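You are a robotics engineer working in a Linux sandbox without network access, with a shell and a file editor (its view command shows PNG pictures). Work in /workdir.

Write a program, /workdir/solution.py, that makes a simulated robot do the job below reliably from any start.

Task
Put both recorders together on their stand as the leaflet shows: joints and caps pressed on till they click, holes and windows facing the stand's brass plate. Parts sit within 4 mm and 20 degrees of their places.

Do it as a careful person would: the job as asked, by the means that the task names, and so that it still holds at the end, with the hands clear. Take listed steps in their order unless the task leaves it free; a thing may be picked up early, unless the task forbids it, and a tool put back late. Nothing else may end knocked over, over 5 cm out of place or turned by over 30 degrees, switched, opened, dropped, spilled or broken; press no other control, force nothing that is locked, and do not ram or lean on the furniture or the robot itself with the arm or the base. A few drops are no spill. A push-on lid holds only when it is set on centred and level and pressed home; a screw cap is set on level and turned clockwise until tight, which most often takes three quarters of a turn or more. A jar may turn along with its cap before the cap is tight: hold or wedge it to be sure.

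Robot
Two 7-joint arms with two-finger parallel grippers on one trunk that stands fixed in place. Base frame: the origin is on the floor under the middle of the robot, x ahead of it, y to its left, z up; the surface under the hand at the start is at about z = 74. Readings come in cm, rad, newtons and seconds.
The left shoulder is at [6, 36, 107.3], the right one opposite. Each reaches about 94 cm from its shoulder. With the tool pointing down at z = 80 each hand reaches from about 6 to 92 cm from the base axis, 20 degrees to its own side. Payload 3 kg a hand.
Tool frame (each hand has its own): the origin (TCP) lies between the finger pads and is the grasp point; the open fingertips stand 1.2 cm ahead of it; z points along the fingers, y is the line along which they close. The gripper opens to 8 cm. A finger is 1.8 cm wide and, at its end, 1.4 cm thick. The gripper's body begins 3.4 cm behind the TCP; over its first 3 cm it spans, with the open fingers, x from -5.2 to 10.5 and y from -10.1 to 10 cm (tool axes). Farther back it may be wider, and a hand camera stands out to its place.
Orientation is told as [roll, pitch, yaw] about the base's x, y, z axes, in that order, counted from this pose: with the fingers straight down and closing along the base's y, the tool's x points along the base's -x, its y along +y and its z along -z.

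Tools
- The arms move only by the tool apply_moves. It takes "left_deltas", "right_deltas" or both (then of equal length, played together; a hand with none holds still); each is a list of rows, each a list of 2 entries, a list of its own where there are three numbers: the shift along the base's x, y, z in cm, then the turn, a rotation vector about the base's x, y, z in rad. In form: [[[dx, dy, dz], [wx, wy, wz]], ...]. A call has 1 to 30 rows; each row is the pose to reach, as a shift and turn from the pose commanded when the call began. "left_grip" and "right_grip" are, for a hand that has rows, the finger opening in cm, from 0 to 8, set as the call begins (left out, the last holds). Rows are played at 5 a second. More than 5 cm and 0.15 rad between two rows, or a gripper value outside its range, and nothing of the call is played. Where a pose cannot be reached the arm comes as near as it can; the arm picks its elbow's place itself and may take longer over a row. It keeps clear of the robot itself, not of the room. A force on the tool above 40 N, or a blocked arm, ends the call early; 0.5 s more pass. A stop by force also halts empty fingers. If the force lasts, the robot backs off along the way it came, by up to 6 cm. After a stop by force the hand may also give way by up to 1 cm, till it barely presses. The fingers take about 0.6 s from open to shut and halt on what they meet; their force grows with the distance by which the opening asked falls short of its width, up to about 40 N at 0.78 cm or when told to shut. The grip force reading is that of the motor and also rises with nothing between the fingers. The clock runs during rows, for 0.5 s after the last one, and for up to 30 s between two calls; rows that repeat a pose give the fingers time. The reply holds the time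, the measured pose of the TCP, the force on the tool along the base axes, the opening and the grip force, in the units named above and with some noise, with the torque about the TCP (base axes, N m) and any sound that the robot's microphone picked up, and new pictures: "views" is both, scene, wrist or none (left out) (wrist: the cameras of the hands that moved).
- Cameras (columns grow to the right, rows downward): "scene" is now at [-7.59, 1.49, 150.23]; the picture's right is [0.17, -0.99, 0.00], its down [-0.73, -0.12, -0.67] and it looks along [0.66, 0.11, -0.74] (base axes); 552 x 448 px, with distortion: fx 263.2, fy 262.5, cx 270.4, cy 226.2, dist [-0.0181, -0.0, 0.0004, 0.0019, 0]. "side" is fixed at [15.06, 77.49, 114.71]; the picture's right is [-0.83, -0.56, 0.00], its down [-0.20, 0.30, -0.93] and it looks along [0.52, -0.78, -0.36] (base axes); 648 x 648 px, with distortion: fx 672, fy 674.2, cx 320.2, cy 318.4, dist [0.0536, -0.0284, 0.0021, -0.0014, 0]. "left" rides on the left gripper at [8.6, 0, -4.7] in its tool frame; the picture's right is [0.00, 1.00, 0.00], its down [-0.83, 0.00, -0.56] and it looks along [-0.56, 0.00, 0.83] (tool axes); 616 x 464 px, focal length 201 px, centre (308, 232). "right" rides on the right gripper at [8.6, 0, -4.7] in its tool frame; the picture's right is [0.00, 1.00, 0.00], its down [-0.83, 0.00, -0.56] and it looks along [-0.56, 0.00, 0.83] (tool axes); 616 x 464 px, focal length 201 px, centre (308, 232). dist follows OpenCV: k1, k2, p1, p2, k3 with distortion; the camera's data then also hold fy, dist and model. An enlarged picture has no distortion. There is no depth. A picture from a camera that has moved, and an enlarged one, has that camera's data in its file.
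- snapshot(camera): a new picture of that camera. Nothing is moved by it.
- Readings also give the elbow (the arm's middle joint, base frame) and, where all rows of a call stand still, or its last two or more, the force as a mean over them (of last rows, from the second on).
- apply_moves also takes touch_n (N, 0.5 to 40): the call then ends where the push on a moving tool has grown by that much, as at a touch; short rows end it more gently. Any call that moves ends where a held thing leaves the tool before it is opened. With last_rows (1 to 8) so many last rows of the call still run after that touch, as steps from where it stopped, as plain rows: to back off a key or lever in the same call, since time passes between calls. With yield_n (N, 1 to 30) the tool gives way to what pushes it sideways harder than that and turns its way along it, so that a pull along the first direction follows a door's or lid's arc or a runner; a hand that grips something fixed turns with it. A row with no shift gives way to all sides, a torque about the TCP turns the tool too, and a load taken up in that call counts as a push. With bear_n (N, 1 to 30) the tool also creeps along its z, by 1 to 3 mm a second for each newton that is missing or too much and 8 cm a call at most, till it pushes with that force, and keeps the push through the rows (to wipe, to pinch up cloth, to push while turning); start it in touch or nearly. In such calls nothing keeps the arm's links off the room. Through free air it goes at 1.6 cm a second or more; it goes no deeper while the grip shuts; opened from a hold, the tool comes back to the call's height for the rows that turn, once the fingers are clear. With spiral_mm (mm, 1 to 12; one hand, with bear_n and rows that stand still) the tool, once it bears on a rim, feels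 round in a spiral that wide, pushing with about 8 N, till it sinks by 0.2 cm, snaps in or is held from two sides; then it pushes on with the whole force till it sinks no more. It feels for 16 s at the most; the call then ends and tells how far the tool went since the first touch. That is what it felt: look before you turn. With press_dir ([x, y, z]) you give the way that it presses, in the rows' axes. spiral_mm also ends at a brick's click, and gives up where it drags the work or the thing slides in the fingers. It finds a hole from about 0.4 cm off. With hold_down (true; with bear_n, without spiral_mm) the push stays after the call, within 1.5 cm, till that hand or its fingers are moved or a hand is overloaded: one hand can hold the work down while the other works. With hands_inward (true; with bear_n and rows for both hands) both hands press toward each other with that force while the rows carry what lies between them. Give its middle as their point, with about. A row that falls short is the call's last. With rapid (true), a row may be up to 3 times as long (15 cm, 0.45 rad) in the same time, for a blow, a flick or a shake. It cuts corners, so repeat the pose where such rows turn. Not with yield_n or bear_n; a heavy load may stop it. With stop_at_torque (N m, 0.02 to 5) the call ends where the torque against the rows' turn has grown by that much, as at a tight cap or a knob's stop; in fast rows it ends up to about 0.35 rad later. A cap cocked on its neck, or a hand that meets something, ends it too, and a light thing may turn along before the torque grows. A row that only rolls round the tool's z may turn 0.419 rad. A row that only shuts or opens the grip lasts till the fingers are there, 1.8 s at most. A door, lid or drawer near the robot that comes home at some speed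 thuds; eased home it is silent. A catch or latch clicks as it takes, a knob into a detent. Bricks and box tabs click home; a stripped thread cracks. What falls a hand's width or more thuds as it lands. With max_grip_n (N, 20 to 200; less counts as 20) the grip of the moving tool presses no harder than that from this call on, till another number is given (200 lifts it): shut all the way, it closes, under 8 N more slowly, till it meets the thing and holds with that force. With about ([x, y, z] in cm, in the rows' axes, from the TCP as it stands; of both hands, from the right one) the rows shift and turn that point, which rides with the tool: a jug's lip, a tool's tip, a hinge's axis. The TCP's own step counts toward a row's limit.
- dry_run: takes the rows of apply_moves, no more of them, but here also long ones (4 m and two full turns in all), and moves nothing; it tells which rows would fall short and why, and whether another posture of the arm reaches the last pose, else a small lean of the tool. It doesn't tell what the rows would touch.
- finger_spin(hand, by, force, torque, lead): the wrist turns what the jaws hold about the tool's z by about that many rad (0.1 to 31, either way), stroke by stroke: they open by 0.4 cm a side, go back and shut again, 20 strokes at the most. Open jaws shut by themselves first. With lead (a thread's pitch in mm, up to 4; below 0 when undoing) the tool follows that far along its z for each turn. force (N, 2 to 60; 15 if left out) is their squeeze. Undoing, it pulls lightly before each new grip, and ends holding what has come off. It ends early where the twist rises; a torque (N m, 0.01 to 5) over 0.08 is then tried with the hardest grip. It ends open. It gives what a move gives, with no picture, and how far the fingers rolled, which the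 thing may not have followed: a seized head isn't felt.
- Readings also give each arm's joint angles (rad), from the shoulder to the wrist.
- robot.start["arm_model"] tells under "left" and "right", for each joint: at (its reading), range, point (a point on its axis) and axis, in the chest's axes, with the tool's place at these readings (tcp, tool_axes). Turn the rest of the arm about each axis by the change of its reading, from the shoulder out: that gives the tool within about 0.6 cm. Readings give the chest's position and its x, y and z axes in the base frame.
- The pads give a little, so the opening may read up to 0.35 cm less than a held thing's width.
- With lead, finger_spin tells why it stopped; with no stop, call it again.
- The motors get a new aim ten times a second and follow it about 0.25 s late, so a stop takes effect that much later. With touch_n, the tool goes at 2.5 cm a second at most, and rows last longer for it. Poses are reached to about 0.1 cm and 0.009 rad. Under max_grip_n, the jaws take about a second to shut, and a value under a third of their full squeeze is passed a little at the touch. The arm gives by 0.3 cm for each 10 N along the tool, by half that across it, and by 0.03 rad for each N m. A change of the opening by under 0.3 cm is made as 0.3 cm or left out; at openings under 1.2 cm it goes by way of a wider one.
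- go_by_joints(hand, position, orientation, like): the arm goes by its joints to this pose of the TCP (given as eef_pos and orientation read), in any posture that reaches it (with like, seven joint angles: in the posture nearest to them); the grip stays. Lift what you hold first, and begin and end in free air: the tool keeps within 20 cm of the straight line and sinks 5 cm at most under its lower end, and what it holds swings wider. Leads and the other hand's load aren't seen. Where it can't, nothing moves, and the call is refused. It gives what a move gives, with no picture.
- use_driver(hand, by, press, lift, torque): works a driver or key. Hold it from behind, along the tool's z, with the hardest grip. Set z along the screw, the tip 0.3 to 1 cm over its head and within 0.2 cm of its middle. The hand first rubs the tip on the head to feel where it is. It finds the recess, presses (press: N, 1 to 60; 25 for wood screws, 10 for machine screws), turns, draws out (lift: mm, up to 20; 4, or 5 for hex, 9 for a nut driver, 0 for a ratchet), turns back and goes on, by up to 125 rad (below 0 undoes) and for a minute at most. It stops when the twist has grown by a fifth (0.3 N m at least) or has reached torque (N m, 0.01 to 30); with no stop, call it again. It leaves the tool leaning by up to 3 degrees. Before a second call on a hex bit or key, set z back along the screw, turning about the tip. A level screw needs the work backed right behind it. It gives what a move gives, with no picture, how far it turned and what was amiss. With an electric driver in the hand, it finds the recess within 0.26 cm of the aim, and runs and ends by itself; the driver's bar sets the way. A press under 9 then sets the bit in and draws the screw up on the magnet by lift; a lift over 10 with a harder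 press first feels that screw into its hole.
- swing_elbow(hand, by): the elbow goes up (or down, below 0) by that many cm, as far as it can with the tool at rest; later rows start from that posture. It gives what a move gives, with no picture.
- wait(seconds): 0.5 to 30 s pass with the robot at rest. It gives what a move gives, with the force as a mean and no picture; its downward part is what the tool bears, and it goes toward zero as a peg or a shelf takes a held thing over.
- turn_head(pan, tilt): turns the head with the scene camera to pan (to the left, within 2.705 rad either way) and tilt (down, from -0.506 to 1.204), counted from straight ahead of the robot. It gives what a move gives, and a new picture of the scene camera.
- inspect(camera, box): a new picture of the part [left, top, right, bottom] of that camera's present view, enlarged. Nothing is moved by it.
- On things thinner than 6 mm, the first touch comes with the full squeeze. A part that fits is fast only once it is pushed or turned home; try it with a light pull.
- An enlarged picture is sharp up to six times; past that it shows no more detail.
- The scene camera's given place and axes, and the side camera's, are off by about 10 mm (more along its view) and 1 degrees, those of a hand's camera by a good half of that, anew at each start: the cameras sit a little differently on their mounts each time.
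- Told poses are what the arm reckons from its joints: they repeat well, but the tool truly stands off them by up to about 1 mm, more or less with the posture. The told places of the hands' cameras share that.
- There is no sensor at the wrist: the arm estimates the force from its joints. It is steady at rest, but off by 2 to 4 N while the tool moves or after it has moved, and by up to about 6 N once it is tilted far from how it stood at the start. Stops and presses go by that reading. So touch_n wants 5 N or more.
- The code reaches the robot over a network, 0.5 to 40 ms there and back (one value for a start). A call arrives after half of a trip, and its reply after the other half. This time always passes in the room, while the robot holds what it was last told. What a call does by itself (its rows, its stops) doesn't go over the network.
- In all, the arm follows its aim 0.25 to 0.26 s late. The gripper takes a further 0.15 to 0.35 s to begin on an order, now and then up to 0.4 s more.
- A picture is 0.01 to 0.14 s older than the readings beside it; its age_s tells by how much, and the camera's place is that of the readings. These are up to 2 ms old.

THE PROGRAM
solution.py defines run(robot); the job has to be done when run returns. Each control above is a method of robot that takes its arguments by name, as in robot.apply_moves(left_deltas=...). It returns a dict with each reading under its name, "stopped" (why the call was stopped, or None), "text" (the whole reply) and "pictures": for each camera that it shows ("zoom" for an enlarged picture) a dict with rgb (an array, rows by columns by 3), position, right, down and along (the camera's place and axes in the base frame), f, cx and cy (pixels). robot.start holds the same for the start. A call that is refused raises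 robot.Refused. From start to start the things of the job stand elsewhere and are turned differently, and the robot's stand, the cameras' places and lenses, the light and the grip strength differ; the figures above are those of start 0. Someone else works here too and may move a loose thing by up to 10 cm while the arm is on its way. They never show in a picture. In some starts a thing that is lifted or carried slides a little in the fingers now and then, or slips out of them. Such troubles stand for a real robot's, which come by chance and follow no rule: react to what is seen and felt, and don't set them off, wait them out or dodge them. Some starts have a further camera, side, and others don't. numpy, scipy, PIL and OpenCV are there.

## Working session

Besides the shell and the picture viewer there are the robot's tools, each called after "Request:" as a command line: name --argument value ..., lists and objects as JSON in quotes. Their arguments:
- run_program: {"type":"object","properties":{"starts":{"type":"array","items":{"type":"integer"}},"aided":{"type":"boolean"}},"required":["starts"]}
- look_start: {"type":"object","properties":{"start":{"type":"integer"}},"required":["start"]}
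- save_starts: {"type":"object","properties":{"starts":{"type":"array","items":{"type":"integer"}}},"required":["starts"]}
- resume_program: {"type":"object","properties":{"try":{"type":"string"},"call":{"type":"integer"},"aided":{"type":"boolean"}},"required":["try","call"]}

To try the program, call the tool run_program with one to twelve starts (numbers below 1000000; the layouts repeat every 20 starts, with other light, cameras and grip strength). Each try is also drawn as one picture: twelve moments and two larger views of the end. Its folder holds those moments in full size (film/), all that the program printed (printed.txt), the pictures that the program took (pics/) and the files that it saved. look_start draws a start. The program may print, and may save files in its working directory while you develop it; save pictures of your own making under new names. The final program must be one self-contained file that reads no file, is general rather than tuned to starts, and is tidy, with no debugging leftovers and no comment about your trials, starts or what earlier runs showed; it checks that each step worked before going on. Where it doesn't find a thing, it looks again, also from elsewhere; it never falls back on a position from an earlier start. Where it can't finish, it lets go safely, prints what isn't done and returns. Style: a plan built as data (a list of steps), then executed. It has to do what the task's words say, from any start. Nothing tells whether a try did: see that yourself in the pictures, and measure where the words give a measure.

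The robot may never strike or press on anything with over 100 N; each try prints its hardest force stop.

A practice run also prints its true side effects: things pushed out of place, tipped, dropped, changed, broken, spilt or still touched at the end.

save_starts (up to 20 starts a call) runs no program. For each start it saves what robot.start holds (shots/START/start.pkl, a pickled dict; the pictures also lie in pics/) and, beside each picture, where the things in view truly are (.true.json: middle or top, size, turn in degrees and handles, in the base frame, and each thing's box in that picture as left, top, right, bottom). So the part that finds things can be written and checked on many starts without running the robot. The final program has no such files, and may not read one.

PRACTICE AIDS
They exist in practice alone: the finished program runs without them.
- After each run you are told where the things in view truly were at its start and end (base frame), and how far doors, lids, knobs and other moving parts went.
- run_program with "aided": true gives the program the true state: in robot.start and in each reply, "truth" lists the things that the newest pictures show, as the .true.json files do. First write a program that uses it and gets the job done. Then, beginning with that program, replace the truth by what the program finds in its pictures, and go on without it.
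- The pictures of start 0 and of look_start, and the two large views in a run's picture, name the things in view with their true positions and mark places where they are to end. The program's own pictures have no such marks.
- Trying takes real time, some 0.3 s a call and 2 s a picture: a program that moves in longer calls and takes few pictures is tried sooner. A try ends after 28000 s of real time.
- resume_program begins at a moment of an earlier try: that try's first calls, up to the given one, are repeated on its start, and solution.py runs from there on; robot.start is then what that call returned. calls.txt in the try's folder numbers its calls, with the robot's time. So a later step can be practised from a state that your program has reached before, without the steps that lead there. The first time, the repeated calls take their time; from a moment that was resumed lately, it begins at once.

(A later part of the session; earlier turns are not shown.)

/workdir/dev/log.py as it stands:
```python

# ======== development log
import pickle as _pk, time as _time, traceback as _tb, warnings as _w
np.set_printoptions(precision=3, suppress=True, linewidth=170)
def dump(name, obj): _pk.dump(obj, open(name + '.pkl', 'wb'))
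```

```bash
cd /workdir; ls; wc -l src/*; cat dev/mk.sh; cat dev/spy.py; cat dev/ed.py; cat dev/br.py
```

```text
dev
pics
runs
shots
solution.py
src
start0
truth.py
   21 src/00_head.py
  186 src/10_geometry.py
  134 src/20_shapes.py
  152 src/30_room.py
  184 src/35_things.py
  209 src/40_vision.py
  185 src/45_search.py
  213 src/60_arm.py
  186 src/70_cell.py
  166 src/75_grasps.py
  223 src/80_skills.py
   36 src/90_plan.py
 1895 total
#!/bin/sh
# mk.sh X.py [last module]: experiment build
cd /workdir; cat $(ls src/[0-9]*.py | awk -v m="src/${2:-99}" '$0<m') dev/log.py dev/$1 > solution.py

# ======== development spy
import sys as _sys, os as _os
_NAMES={'cream body':'cream body joint','cream head':'cream head joint','brown body':'brown body joint','brown head':'brown head joint','brown foot':'brown foot joint','cream cap':'cream mouthpiece cap','brown cap':'brown mouthpiece cap','stand':'recorder stand','sopranino board':'sopranino parts board','descant board':'descant parts board'}
_S=dict(n=0,truth={},pics=[],cell=None,depth=0,log=open('log.txt','w'),t0=_time.process_time())
def _say(*a):
    c=_S['cell']; print('%4d %6.1f c%5.1f'%(_S['n'],c.reading['clock'] if c else 0,_time.process_time()-_S['t0']),' '*_S['depth'],*a,file=_S['log'],flush=True)
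_print=print
def print(*a,**k):
    if 'file' not in k: _say('>>>',*a,*([[f.name for f in _tb.extract_tb(_sys.exc_info()[2]) if f.name[0]!='_'][1:]] if _sys.exc_info()[0] else []))
    _print(*a,**k)
def _err(th):
    t=_S['truth'].get(_NAMES.get(th.name))
    if th.pose is None: return 'None'
    if not t: return '%s'%np.round(th.middle,1)
    d=th.middle-t['centre']
    if not isinstance(th,Part): return 'err %s yaw %.1f'%(np.round(d[:2],2),np.degrees(wrap(np.arctan2(th.pose[1,0],th.pose[0,0])-np.radians(t['yaw']))))
    tilt=np.degrees(angle_between(th.pose[:3,2],Z)); s='err %s tilt %.0f/%d'%(np.round(d,2),tilt,t['tilt'])
    if tilt<25 and th.keyed: s+=' yaw %.0f'%np.degrees(wrap(np.arctan2(th.pose[1,0],th.pose[0,0])+np.pi/2-np.radians(t['yaw'])))
    return s+(' age %d'%(_S['n']-t['n']) if _S['n']-t['n']>6 else '')
def _tal(th): return ' '.join('%d/%d'%(a,b) for a,b in th.tally.T)
_call=Cell.call
def _c(self,tool,**k):
    _S['cell']=self; _S['n']+=1
    try: r=_call(self,tool,**k)
    except self.robot.Refused as e: _say('REFUSED',tool,str(e)[:60],k.get('hand')); _S.setdefault('ref',[]).append((_S['n'],k,[(a.kin,a.q,a.gap) for a in self.arms])); dump('ref',[(n,k,[x[1:] for x in v]) for n,k,v in _S['ref']]); _S['n']-=1; raise
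    for t in r.get('truth') or []: _S['truth'][t['name']]=dict(t,n=_S['n'])
    heard=[l for l in r['text'].split('\n') if 'heard' in l or 'short' in l]
    if (r.get('stopped') or heard) and not (_S.get('press') and (heard==['heard: snap'] or 'as much as was asked' in str(r['stopped']))): _say('!',tool,str(r.get('stopped'))[:110],*[h[:120] for h in heard])
    if _S.get('press'): a=_S['press']; _S['curve'].append('%.2f:%.0f'%(a.pose[2,3]-_S['seat'][2],(a.force-_S['f0'])[2])+('(%.2f)'%norm((a.pose[:3,3]-_S['seat'])[:2]) if not _S['curve'] else '')+'S'*bool(r['stopped'])+'!'*('snap' in r['text']))
    return r
Cell.call=_c
_pic=Arm.picture
def _p(self,box):
    s=_pic(self,box); s.n=_S['n']; c=self.cell
    _S['pics'].append(dict(n=s.n,arm=self.name,f=s.f,centre=s.centre,told=s.told,error=s.error.copy(),white=s.white,tool=self.pose,gap=self.gap,screens=[(o.name if o else None,b) for o,b in s.screens],
        things={t.name:(t.pose,t.marks,getattr(t.bearer,'name',None)) for t in c.things},truth={k:v for k,v in _S['truth'].items()},stack=[f.name for f in _tb.extract_stack() if not f.name.startswith('_')][-5:]))
    return s
Arm.picture=_p
def _spy(name,before=None,after=None,owner=None):
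    o=getattr(owner,name) if owner else globals()[name]
    def _w(*a,**k):
        if before: _say(name,before(*a,**k))
        _S['depth']+=bool(before)
        try: r=o(*a,**k)
        finally: _S['depth']-=bool(before)
        if after: _say(name+':',after(r,*a,**k))
        return r
    setattr(owner,name,_w) if owner else globals().__setitem__(name,_w)
def _g(g): return 'z%.1f t%.0f a%.0f s%.1f'%(g[2,3],np.degrees(np.arcsin(-np.clip(g[2,2],-1,1))),np.degrees(np.arctan2(-g[1,2],-g[0,2])),np.hypot(*g[:2,3]))+(' ENDS' if held_by_ends(g) else '')
_ns=lambda scans:[getattr(s,'n',None) for s in scans]
_spy('carry_out',lambda c,s:s.part.upper())
_spy('take',lambda a,p,g:(a.name,_g(g)),lambda r,a,p,g:'gap %.2f want %.2f'%(a.gap,p.width_at(g)-.15))
_spy('hand_over',lambda *a:''); _spy('set_down',lambda *a:''); _spy('mount',lambda a,st,pl,po,t:(a.name,'any turn'*t))
_spy('recognised',None,lambda r,t:'%s %s %s %s'%(bool(r),t.name,_tal(t),_err(t)))
_spy('check_hold',None,lambda r,a:'slid %.2f %s'%(r,_g(inv(a.held.local))))
_spy('settle',None,lambda r,t,sc,*a:'%s %s %s %s col %.2f %s'%(bool(r),t.name,_ns(sc),_tal(t),colour_rating(t,sc,t.pose[None])[0] if t.pose is not None else 0,_err(t)))
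_spy('find_marks',None,lambda r,p,sc:'%s %s %s %s'%(bool(r),_ns(sc),_tal(p),_err(p)))
_spy('measure',None,lambda r,sc,p,b,j:'%s %s'%(r is not None and np.sqrt(np.linalg.eigvalsh(r)),_ns(sc)))
_spy('misfit',None,lambda r,p,g:'aside %.2f height %.2f lean %.3f turn %.2f'%r)
_spy('examine',lambda c,p,g:p.name,None,Cell); _spy('survey',lambda c,w,*a:w.name,None,Cell)
_spy('get_bearings',lambda c:'',lambda r,c:''.join('\n      %s %s %s'%(t.name,_err(t),_tal(t)) for t in c.things),Cell)
_press=press
def press(arm,seat,*a):
    e=_err(arm.held)+' off %.2f'%norm((arm.pose-seat)[:2,3]); _S.update(press=arm,seat=seat[:3,3],f0=arm.force,curve=[])
    try: return _press(arm,seat,*a)
    finally: _S['press']=None; _say('press',arm.held and arm.held.name,e,'|',*_S['curve'])
_run=run
def run(robot):
    for t in robot.start.get('truth') or []: _S['truth'][t['name']]=dict(t,n=0)
    try: _run(robot)
    except Exception: _say(_tb.format_exc()); raise
    finally: dump('pics',_S['pics']); _say('end rss',__import__('resource').getrusage(0).ru_maxrss//1024)
def sub(f,a,b,n=1):
    import glob
    f=glob.glob('/workdir/src/%s*'%f)[0] if not f.startswith('/') else f
    s=open(f).read(); assert a in s,(f,a); open(f,'w').write(s.replace(a,b,n))
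"""brief: the notable lines of run logs"""
import sys,glob,re
for pat in sys.argv[1:]:
  for d in sorted(glob.glob('/workdir/runs/'+pat+'*')):
    try: L=open(d+'/log.txt').read().split('\n')
    except OSError: continue
    print('==',d.split('/')[-1],L[-2][:40])
    for l in L:
        m=re.search(r'err \[([^\]]*)\]',l); e=max(abs(float(x)) for x in m.group(1).split()) if m else 0
        s=re.search(r'slid ([\d.]+)',l)
        if ('>>>' in l and 'sits on' not in l) or ' ! ' in l or ': False' in l and 'find_marks' not in l or 'REFUSED' in l or (e>.45 and 'age' not in l) or 'hand_over' in l or 'set_down' in l or (s and float(s.group(1))>.2) or ('press' in l and ('S' in l.split('|')[-1] or '!' not in l and not re.search('foot|cream body',l))) or 'Error' in l or 'File' in l or 'None' in l:
            print(re.sub(r'\s+[\d.]+ c\s*[\d.]+\s+',' ',l)[:230])
```

```bash
cd /workdir; cat src/00_head.py src/10_geometry.py src/20_shapes.py src/30_room.py
```

```text
"""Puts a sopranino and a descant recorder together on their stand, in the leaflet's order."""
from dataclasses import dataclass
from functools import cached_property
from itertools import islice, product

import cv2
import numpy as np
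from numpy.linalg import inv, norm
from scipy.ndimage import gaussian_filter1d
from scipy.spatial.distance import cdist
from scipy.spatial.transform import Rotation


class Trouble(Exception):
    """Something did not go as it should."""


class NoWay(Trouble):
    """An arm cannot get to where it should go."""


# ---------------------------------------------------------------- geometry (cm, rad)

X, Y, Z = np.eye(3)
TOOL_DOWN = np.diag([-1.0, 1.0, -1.0])


def unit(v):
    v = np.asarray(v, float)
    return v / (np.linalg.norm(v, axis=-1, keepdims=True) + 1e-12)


def wrap(angle):
    return (angle + np.pi) % (2 * np.pi) - np.pi


def rot(axis, angle):
    """Rotation matrices about the x (0), y (1) or z (2) axis."""
    angle = np.asarray(angle, float)
    m = np.zeros(angle.shape + (3, 3))
    i, j = (axis + 1) % 3, (axis + 2) % 3
    m[..., axis, axis] = 1
    m[..., i, i] = m[..., j, j] = np.cos(angle)
    m[..., j, i] = np.sin(angle)
    m[..., i, j] = -m[..., j, i]
    return m


def pose(R=np.eye(3), p=(0, 0, 0)):
    R, p = np.asarray(R, float), np.asarray(p, float)
    m = np.zeros(np.broadcast_shapes(R.shape[:-2], p.shape[:-1]) + (4, 4))
    m[..., :3, :3], m[..., :3, 3], m[..., 3, 3] = R, p, 1
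    return m


def shift(x=0.0, y=0.0, z=0.0):
    return pose(p=(x, y, z))


def spin(angle):
    return pose(rot(2, angle))


def twist(v):
    """The pose for a shift v[:3] and a rotation vector v[3:]."""
    return pose(cv2.Rodrigues(np.array(v[3:6], float))[0], v[:3])


def moved(P, by):
    return pose(P[..., :3, :3], P[..., :3, 3] + by)


def frame(z, x, p=(0, 0, 0)):
    """The pose at p with the given z axis and its x axis as near to x as can be."""
    z = unit(z)
    y = unit(np.cross(z, x))
    return pose(np.stack([np.cross(y, z), y, np.broadcast_to(z, y.shape)], -1), p)


def apply(P, points):
    return np.asarray(points, float) @ np.swapaxes(P[..., :3, :3], -1, -2) + P[..., None, :3, 3]


def at(P, point):
    return P[..., :3, :3] @ np.asarray(point, float) + P[..., :3, 3]


def rotvec(R):
    return Rotation.from_matrix(R).as_rotvec()


def from_angles(position, angles):
    return pose(rot(2, angles[2]) @ rot(1, angles[1]) @ rot(0, angles[0]) @ TOOL_DOWN, position)


def to_angles(P):
    m = P[:3, :3] @ TOOL_DOWN
    yaw, pitch = np.arctan2(m[1, 0], m[0, 0]), np.arctan2(-m[2, 0], np.hypot(m[0, 0], m[1, 0]))
    rest = rot(1, -pitch) @ rot(2, -yaw) @ m
    return [float(np.arctan2(rest[2, 1], rest[1, 1])), float(pitch), float(yaw)]


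def between(A, B, t):
    """Poses on the straight way from A to B."""
    t = np.asarray(t, float)[..., None]
    turn = Rotation.from_rotvec(t * rotvec(B[:3, :3] @ A[:3, :3].T)).as_matrix()
    return pose(turn @ A[:3, :3], A[:3, 3] + t * (B[:3, 3] - A[:3, 3]))


def angle_between(a, b):
    return np.arccos(np.clip(np.sum(unit(a) * unit(b), -1), -1, 1))


def cheapest_each(groups, costs, count=1):
    """The indices of the count lowest costs in each group."""
    order = np.lexsort((costs, groups))
    return order[np.arange(len(order)) - np.searchsorted(groups[order], groups[order]) < count]


# ---------------------------------------------------------------- arm kinematics

class Kinematics:
    """One arm: joints about z and y in turn, with the lengths taken from the arm model."""

    def __init__(self, model, chest):
        points = np.array(model["point"] + [model["tcp"]], float)
        axes = unit(model["axis"])
        for j, reading in enumerate(model["at"]):
            back = Rotation.from_rotvec(-reading * axes[j]).as_matrix()
            points[j + 1:] = (points[j + 1:] - points[j]) @ back.T + points[j]
            axes[j + 1:] = axes[j + 1:] @ back.T
        self.sense = np.sign(axes[0, 2])
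        self.shoulder = points[0] + chest
        self.upper, self.fore, self.hand = ((points[b] - points[a]) * [1, 0, 1]
                                            for a, b in ((0, 3), (3, 4), (4, 7)))
        self.low, self.high = np.array(model["range"]).T

    def links(self, q):
        """Poses of the upper arm, the forearm, the wrist and the tool."""
        q, s = np.asarray(q, float), self.sense
        upper = rot(2, s * q[..., 0]) @ rot(1, q[..., 1]) @ rot(2, s * q[..., 2])
        elbow = upper @ rot(1, q[..., 3])
        fore = elbow @ rot(2, s * q[..., 4])
        wrist = fore @ rot(1, q[..., 5])
        centre = self.shoulder + upper @ self.upper + elbow @ self.fore
        return (pose(upper, self.shoulder), pose(fore, centre), pose(wrist, centre),
                pose(wrist @ rot(2, s * q[..., 6]), centre + wrist @ self.hand))

    def tool(self, q):
        return self.links(q)[3]

    def room(self, q):
        """How far the postures are from the joints' stops and from the stretched elbow."""
        return np.minimum(np.minimum(q - self.low, self.high - q).min(-1), q[..., 3] - 0.45)

    def postures(self, P, steps=40, last=None):
        """All postures that reach the poses P, by steps of the last joint: (pose index, angles)."""
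        P, s = P.reshape(-1, 4, 4), self.sense
        if last is None:
            last = np.linspace(self.low[6], self.high[6], steps + 2)[1:-1]
        index, q7 = np.repeat(np.arange(len(P)), len(last)), np.tile(last, len(P))
        wrist = P[index, :3, :3] @ rot(2, -s * q7)
        d = np.einsum("nji,nj->ni", wrist, self.shoulder - P[index, :3, 3] + wrist @ self.hand)
        a, b = norm(self.upper), norm(self.fore)
        cosine = ((d * d).sum(1) - a * a - b * b) / (2 * a * b)
        q4 = (np.arccos(np.clip(cosine, -1, 1)) + np.arctan2(self.upper[0], self.upper[2])
              - np.arctan2(self.fore[0], self.fore[2]))
        v = -(rot(1, -q4) @ self.upper) - self.fore
        ratio = v[:, 2] / np.hypot(d[:, 0], d[:, 2])
        ok = (abs(cosine) < 1) & (abs(ratio) < 1)
        index, q7, wrist, d, q4, v, ratio = (w[ok] for w in (index, q7, wrist, d, q4, v, ratio))
        found = []
        for bend in (1, -1):
            q6 = wrap(bend * np.arccos(ratio) - np.arctan2(d[:, 0], d[:, 2]) - 1.3) + 1.3
            u = np.einsum("nij,nj->ni", rot(1, q6), d)
            q5 = wrap(np.arctan2(0, v[:, 0]) - np.arctan2(u[:, 1], u[:, 0]))
            R = wrist @ rot(1, -q6) @ rot(2, -q5) @ rot(1, -q4)
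            for m in (1, -1):
                found.append(np.c_[s * np.arctan2(m * R[:, 1, 2], m * R[:, 0, 2]),
                                   m * np.arccos(np.clip(R[:, 2, 2], -1, 1)),
                                   s * np.arctan2(m * R[:, 2, 1], -m * R[:, 2, 0]), q4, s * q5, q6, q7])
        q = np.vstack(found)
        ok = self.room(q) > 0
        return np.tile(index, 4)[ok], q[ok]

    def follow(self, q, P):
        """The postures near q that reach the poses P, and whether they do."""
        q = np.array(q, float).reshape(-1, 7)
        P = np.broadcast_to(P, (len(q), 4, 4))
        for _ in range(8):
            upper, fore, wrist, tool = self.links(q)
            error = np.c_[(P[:, :3, 3] - tool[:, :3, 3]) / 30,
                          rotvec(P[:, :3, :3] @ tool[:, :3, :3].swapaxes(1, 2))]
            if abs(error).max(initial=0) < 1e-4:
                break
            s = self.sense
            axes = np.stack([np.broadcast_to(s * Z, (len(q), 3)), rot(2, s * q[:, 0])[:, :, 1],
                             s * upper[:, :3, 2], upper[:, :3, 1], s * fore[:, :3, 2],
                             fore[:, :3, 1], s * tool[:, :3, 2]], 1)
            pivots = np.stack([upper[:, :3, 3]] * 3 + [at(upper, self.upper)]
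                              + [wrist[:, :3, 3]] * 2 + [tool[:, :3, 3]], 1)
            J = np.concatenate([np.cross(axes, tool[:, None, :3, 3] - pivots) / 30, axes], 2)
            step = (J @ np.linalg.solve(J.swapaxes(1, 2) @ J + 1e-4 * np.eye(6), error[..., None]))[..., 0]
            q += step / np.maximum(1, abs(step).max(1, keepdims=True) / 0.4)
        return q, abs(error).max(1) < 3e-3


# ---------------------------------------------------------------- shapes of the things

BROWN, CREAM, BLACK, CORK, BRASS, SLATE, WOOD, PALE, HOLLOW = range(9)
FLANK, CREASE, MARK = range(3)


class Shape:
    """A thing's looks in its own frame: cones, creases between two faces, and surface samples."""

    def __init__(self):
        self.lathes, self.cones = [], []
        self.creases = np.zeros((0, 19))   # point, tangent, normals, way into the first face, colours, weight, mark
        self.samples = np.zeros((0, 7))    # point, normal, colour
        self.marks = np.zeros((0, 7))      # the samples that tell how the thing is turned about its axis

    @staticmethod
    def _rows(*columns):
        n = max(len(c) for c in columns if np.ndim(c) == 2)
        return np.hstack([np.broadcast_to(np.atleast_1d(c), (n, np.shape(np.atleast_1d(c))[-1])) for c in columns])

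    def crease(self, points, tangent, normal_a, normal_b, into_a, colour_a, colour_b, weight=1.0, mark=False):
        rows = self._rows(points, tangent, normal_a, normal_b, into_a, colour_a, colour_b, weight, mark)
        self.creases = np.vstack([self.creases, rows])

    def line(self, a, b, normal_a, normal_b, into_a, colour_a, colour_b, count, **more):
        points = np.linspace(a, b, 2 * count + 1)[1::2]
        self.crease(points, unit(np.subtract(b, a)), normal_a, normal_b, into_a, colour_a, colour_b, **more)

    def sample(self, points, normal, colour, mark=False):
        rows = self._rows(points, normal, colour)
        if mark:
            self.marks = np.vstack([self.marks, rows])
        else:
            self.samples = np.vstack([self.samples, rows])

    def lathe(self, profile, origin=(0, 0, 0)):
        """A turned solid; profile rows are (z, radius, colour of the band up to the next row)."""
        profile, origin = np.array(profile, float), np.array(origin, float)
        self.lathes.append((profile, origin))
        way = unit(np.diff(profile[:, :2], axis=0))

        def ring(count, offset=0.0):
            angle = (np.arange(count) + offset) * 2 * np.pi / count
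            return np.c_[np.cos(angle), np.sin(angle), np.zeros(count)]

        for i, (dz, dr) in enumerate(way):
            (z0, r0, colour), (z1, r1, _) = profile[i], profile[i + 1]
            length = np.hypot(z1 - z0, r1 - r0)
            if dz > 0.3:
                for t in (np.arange(count := int(length / 0.3) + 1) + 0.5) / count:
                    self.cones.append((*origin, z0 + t * (z1 - z0), r0 + t * (r1 - r0), dz, dr, colour))
            for k, t in enumerate((np.arange(count := round(length / 0.7)) + 0.5) / max(count, 1)):
                out = ring(12 if dz > 0.3 else 5, k / 2)
                self.sample(origin + out * (r0 + t * (r1 - r0)) + Z * (z0 + t * (z1 - z0)), out * dz - Z * dr, colour)
            if i and r0 > 0:
                out, (ez, er), before = ring(24, 0.5), way[i - 1], profile[i - 1, 2]
                if before != colour or ez * dr - er * dz < -0.1:
                    self.crease(origin + out * r0 + Z * z0, np.cross(Z, out), out * dz - Z * dr, out * ez - Z * er,
                                out * dr + Z * dz, colour, before)

    def hole(self, z, height, rings):
        """A finger hole on the +x side: rings are (radius, colour inside, colour outside)."""
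        out = np.c_[np.zeros(8), np.cos(angle := np.arange(8) * np.pi / 4), np.sin(angle)]
        centre = np.array([height, 0, z])
        for radius, inside, outside in rings:
            self.crease(centre + radius * out, np.cross(X, out), X, X, -out, inside, outside, mark=True)
        self.sample(centre + 0.4 * rings[0][0] * out[::2], X, rings[0][1], mark=True)
        self.sample(centre + (rings[0][0] + 0.07) * out, X, rings[0][2], mark=True)

    def patch(self, centre, u, v, inside, outside, mark=False):
        """A flat rectangle with the half sides u and v; it faces along u x v."""
        centre, u, v = (np.array(w, float) for w in (centre, u, v))
        normal = unit(np.cross(u, v))
        for a, b in ((u, v), (-u, v), (v, u), (-v, u)):
            self.line(centre + a - b, centre + a + b, normal, normal, -unit(a), inside, outside,
                      int(norm(b) / 0.2) + 1, mark=mark)
        self.sample([centre + a * u + b * v for a in (-0.7, 0, 0.7) for b in np.linspace(-0.8, 0.8, 5)],
                    normal, inside, mark)

    def slab(self, half_x, half_y, low, top, bevel, colour, side_colour):
        """A flat block with bevelled upper edges."""
        for a, b in ((X * half_x, Y * half_y), (-X * half_x, Y * half_y), (Y * half_y, X * half_x),
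                     (-Y * half_y, X * half_x)):
            out = unit(a)
            rims = [(a - bevel * out + top * Z, Z, unit(out + Z) if bevel else out, -out, colour, side_colour)]
            if bevel:
                rims += [(a + (top - bevel) * Z, out, unit(out + Z), -Z, colour, colour),
                         (a + low * Z, out, -Z, Z, colour, colour)]
            for middle, *faces in rims:
                self.line(middle - 0.85 * b, middle + 0.85 * b, *faces, 20, weight=0.5)
            for inset in (0.3, 0.7, 0.95):
                self.sample(np.linspace(a - b, a + b, 9) * inset + top * Z, Z, colour)
            self.sample(np.linspace(a - b, a + b, 9) + 1.5 * out, Z, PALE)

    def hidden(self, points, eye):
        """Which of the points the turned solids hide from the eye."""
        steps = np.array([0.08, 0.16, 0.3, 0.5, 0.75, 1.0, 1.4, 1.9, 2.5, 3.3, 4.5, 6, 8])
        way = points[:, None] + steps[:, None] * unit(eye - points)[:, None]
        blocked = np.zeros(len(points), bool)
        for profile, origin in self.lathes:
            local = way - origin
            z = profile[:, 0] + np.arange(len(profile)) * 1e-6
            radius = np.interp(local[..., 2], z, profile[:, 1], left=0, right=0)
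            blocked |= (np.hypot(local[..., 0], local[..., 1]) < radius - 0.025).any(1)
        return blocked

    def edges(self, eye, marks=True):
        """The edges as the eye sees them: points, tangents, ways to the known side, its colour, weights, kinds."""
        c = self.creases
        to_eye = unit(eye - c[:, :3])
        face_a, face_b = (c[:, 6:9] * to_eye).sum(1), (c[:, 9:12] * to_eye).sum(1)
        facing = np.maximum(face_a, face_b)
        convex = (c[:, 12:15] * c[:, 9:12]).sum(1) < -0.05
        outline = convex & (face_a * face_b < 0) & (facing > 0.06)
        border = (np.minimum(face_a, face_b) > np.where(c[:, 18] > 0, 0.4, 0.12)) & (c[:, 15] != c[:, 16])
        use_b = ((face_a < 0) | (c[:, 15] == HOLLOW))[:, None]
        into_b = np.cross(c[:, 9:12], np.cross(c[:, 12:15], c[:, 6:9])) * -1
        rows = [np.c_[c[:, :6], np.where(use_b, into_b, c[:, 12:15]), np.where(use_b, c[:, 16:17], c[:, 15:16]),
                      c[:, 17] * (outline | border) * (marks | (c[:, 18] == 0)), np.where(c[:, 18], MARK, CREASE)]]
        if self.cones:
            k = np.array(self.cones)
            e, (z, r, dz, dr, colour) = eye - k[:, :3], k[:, 3:].T
            cosine = (dz * r + dr * (e[:, 2] - z)) / (dz * np.hypot(e[:, 0], e[:, 1]) + 1e-9)
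            for side in (1, -1):
                angle = np.arctan2(e[:, 1], e[:, 0]) + side * np.arccos(np.clip(cosine, -1, 1))
                out = np.c_[np.cos(angle), np.sin(angle), np.zeros(len(k))]
                rows.append(np.c_[k[:, :3] + out * r[:, None] + Z * z[:, None], out * dr[:, None] + Z * dz[:, None],
                                  Z * dr[:, None] - out * dz[:, None], colour, abs(cosine) < 0.9,
                                  np.full(len(k), FLANK)])
        rows = np.vstack(rows)
        rows[:, 10] *= ~self.hidden(rows[:, :3], eye)
        return rows


# ---------------------------------------------------------------- obstacles and paths

def grid(xs, ys, zs, radius):
    return [(x, y, z, radius) for x in xs for y in ys for z in zs]


# Balls (x, y, z, radius) that cover the links, each in the frame of its link.
LINK_BALLS = [
    np.array([(0, 0, 10, 7), (0, 0, 19, 6.5), (4, 0, 26, 6.5), (8.2, 5, 31.6, 6.7), (8.2, -5, 31.6, 6.7)]),
    np.array([(0, 0, -29, 6.5), (0, 0, -23, 6.3), (0, 3.5, -18, 5.6), (0, 7, -13, 4.8), (0, 8.5, -7, 5),
              (0, 8, 0, 5.8), (0, 3.5, 0, 5.8)]),
    np.array([(0, -1, 0, 5.4), (-4.4, 0, 0, 5.4), (-8.8, 0, -4.5, 5), (-8.8, 0, 0, 5), (-8.8, 0, 4, 4.8)])]
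HAND_BALLS = np.array(
    grid([0], np.linspace(-8.3, 8.3, 11), [-5.2], 2.0)
    + grid([-1.2, 1.2], np.linspace(-8.3, 8.3, 8), [-5.6, -8.6], 2.1)
    + grid([-1.6, 1.6], [-1.6, 1.6], [-12.3], 2.9) + grid([0], [-7, 7], [-12.5], 3.0)
    + [(9.0, 0, -5.4, 2.7), (6.2, 0, -7.6, 1.7), (4, 0, -9, 1.7)])
FINGER_BALLS = np.array(grid([-0.62, 0, 0.62], [0.3, 1.1], [-0.5, 0.2, 0.87], 0.3)
                        + [(0, 1.3, -1.6, 1.0), (0, 1.6, -2.7, 1.25)])
JOINT_SWEEP = np.array([70, 70, 50, 50, 25, 28, 12.0])   # how far a radian of each joint may carry the hand
SKIN = 4.0


def carried(P, balls):
    """The balls as they stand when their frame is at the poses P."""
    centres = apply(P, balls[:, :3])
    return np.concatenate([centres, np.broadcast_to(balls[:, 3:], centres.shape[:-1] + (1,))], -1)


def finger_balls(gap):
    one = FINGER_BALLS + [0, gap / 2, 0, 0]
    return np.vstack([one, one * [1, -1, 1, 1]])


def hand_balls(gap, padding=0.0):
    return np.vstack([finger_balls(gap), HAND_BALLS + [0, 0, 0, padding]])


def link_balls(kin, links):
    return np.concatenate([carried(P, balls * [1, kin.sense, 1, 1]) for P, balls in zip(links, LINK_BALLS)], -2)


def box(P, size):
    """An obstacle: a box about the origin of P."""
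    return P, np.array(size, float) / 2, False


def drum(P, radius, low, high):
    """An obstacle: a cylinder on the z axis of P."""
    return P @ shift(z=(low + high) / 2), np.array([radius, radius, (high - low) / 2]), True


def clearance(balls, solids, others=None):
    """For each set of balls, the least distance (up to SKIN) to the solids and the other balls."""
    flat = balls.reshape(-1, 4)
    least = np.full(len(flat), SKIN)
    lows, highs = (flat[:, :3] - flat[:, 3:] - SKIN).T.copy(), (flat[:, :3] + flat[:, 3:] + SKIN).T.copy()

    def within(low, high):
        near = np.flatnonzero(lows[2] < high[2])
        for k in (1, 0, 2):
            near = near[(lows[k, near] < high[k]) & (highs[k, near] > low[k])]
        return near

    for P, half, is_round in solids:
        span = abs(P[:3, :3]) @ half
        near = within(P[:3, 3] - span, P[:3, 3] + span)
        if len(near):
            local = abs((flat[near, :3] - P[:3, 3]) @ P[:3, :3])
            if is_round:
                local[:, :2] = np.hypot(local[:, 0], local[:, 1])[:, None] * [1, 0]
            d = local - half
            distance = norm(np.maximum(d, 0), axis=1) + np.minimum(d.max(1), 0)
            least[near] = np.minimum(least[near], distance - flat[near, 3])
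    if others is not None:
        near = within((others[:, :3] - others[:, 3:]).min(0), (others[:, :3] + others[:, 3:]).max(0))
        for part in np.array_split(near, len(near) // 20000 + 1):
            if len(part):
                distance = (cdist(flat[part, :3], others[:, :3]) - others[:, 3]).min(1)
                least[part] = np.minimum(least[part], distance - flat[part, 3])
    return least.reshape(balls.shape[:-1]).min(-1)


class Space:
    """What one arm, with its hand and load (balls in the tool frame), has to keep clear of."""

    def __init__(self, kin, load, solids, others):
        self.kin, self.load, self.solids, self.others = kin, load, solids, others
        self.post = [drum(pose(p=kin.shoulder), 11, -40, 7)]

    def at_tool(self, P):
        return clearance(carried(P, self.load), self.solids, self.others)

    def of_links(self, q):
        """Clearance of the links, which count as 1 cm thicker, and of the hand from its own arm."""
        links = self.kin.links(q)
        arm = link_balls(self.kin, links)
        hand = carried(links[3], self.load[::3])
        own = norm(hand[..., None, :3] - arm[..., None, :10, :3], axis=-1) - hand[..., None, 3] - arm[..., None, :10, 3]
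        return np.minimum.reduce([clearance(arm, self.solids, self.others) - 1.0, own.min((-1, -2)),
                                  clearance(np.concatenate([hand, arm[..., 9:, :]], -2), self.post)])

    def at(self, q):
        return np.minimum(self.at_tool(self.kin.tool(q)), self.of_links(q))

    def path(self, start, goal, rng, margin=2.0):
        """Postures to pass on a free way from start to goal, or None: trees grow from both till they meet."""
        kin, ends = self.kin, np.array([start, goal])
        end_room = self.at(ends)

        def free(a, b, count=None):
            q = np.linspace(a, b, count or int(np.max(abs(b - a) @ JOINT_SWEEP, initial=0) / 2) + 3)
            away = abs(q[..., None, :] - ends) @ JOINT_SWEEP
            return (self.at(q) >= np.minimum(margin, (end_room - 0.25 + 0.05 * away).min(-1))).all(0)

        def joined(a, b):
            return free(a, b, 12) and free(a, b)

        def branch(tree, k):
            return [] if k < 0 else [tree[k, :7], *branch(tree, int(tree[k, 7]))]

        if joined(start, goal):
            return [goal]
        trees, scale = [np.r_[q, -1][None] for q in ends], np.sqrt(JOINT_SWEEP)     # rows: posture, parent
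        for turn in range(120):
            tree, other = trees[turn % 2], trees[1 - turn % 2]
            if turn < 2:
                P = kin.tool(tree[0, :7])
                lifts = np.array([7 * Z, 16 * Z, -8 * P[:3, 2], 10 * Z - 12 * P[:3, 2], 8 * Z - 15 * X])
                near, new = np.zeros(5, int), kin.follow(tree[[0] * 5, :7], moved(P, lifts))[0]
            else:
                t = rng.random((20, 1))
                aims = start * t + goal * (1 - t) + rng.normal(0, 0.8, (20, 7)) - [0, 0.4, 0, 0, 0, 0, 0]
                near = cdist(aims * scale, tree[:, :7] * scale).argmin(1)
                way = aims - tree[near, :7]
                new = tree[near, :7] + way * rng.uniform(10, 70, (20, 1)) / (abs(way) @ JOINT_SWEEP)[:, None]
            good = (kin.room(new) > 0.06) & free(tree[near, :7], new, 4)
            if good.any():
                good[good] = free(tree[near[good], :7], new[good])
            tree = trees[turn % 2] = np.vstack([tree, np.c_[new, near][good]])
            apart = cdist(new[good] * scale, other[:, :7] * scale)
            for k in np.argsort(apart.min(1))[:4]:
                if joined(new[good][k], other[apart[k].argmin(), :7]):
                    way = branch(tree, len(tree) - good.sum() + k)[::-1] + branch(other, apart[k].argmin())
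                    way, stops = way[::-1 if turn % 2 else 1], [0]
                    while (here := stops[-1]) < len(way) - 1:
                        stops.append(next(n for n in range(len(way) - 1, here, -1)
                                          if n == here + 1 or joined(way[here], way[n])))
                    return [way[n] for n in stops[1:]]
        return None
```

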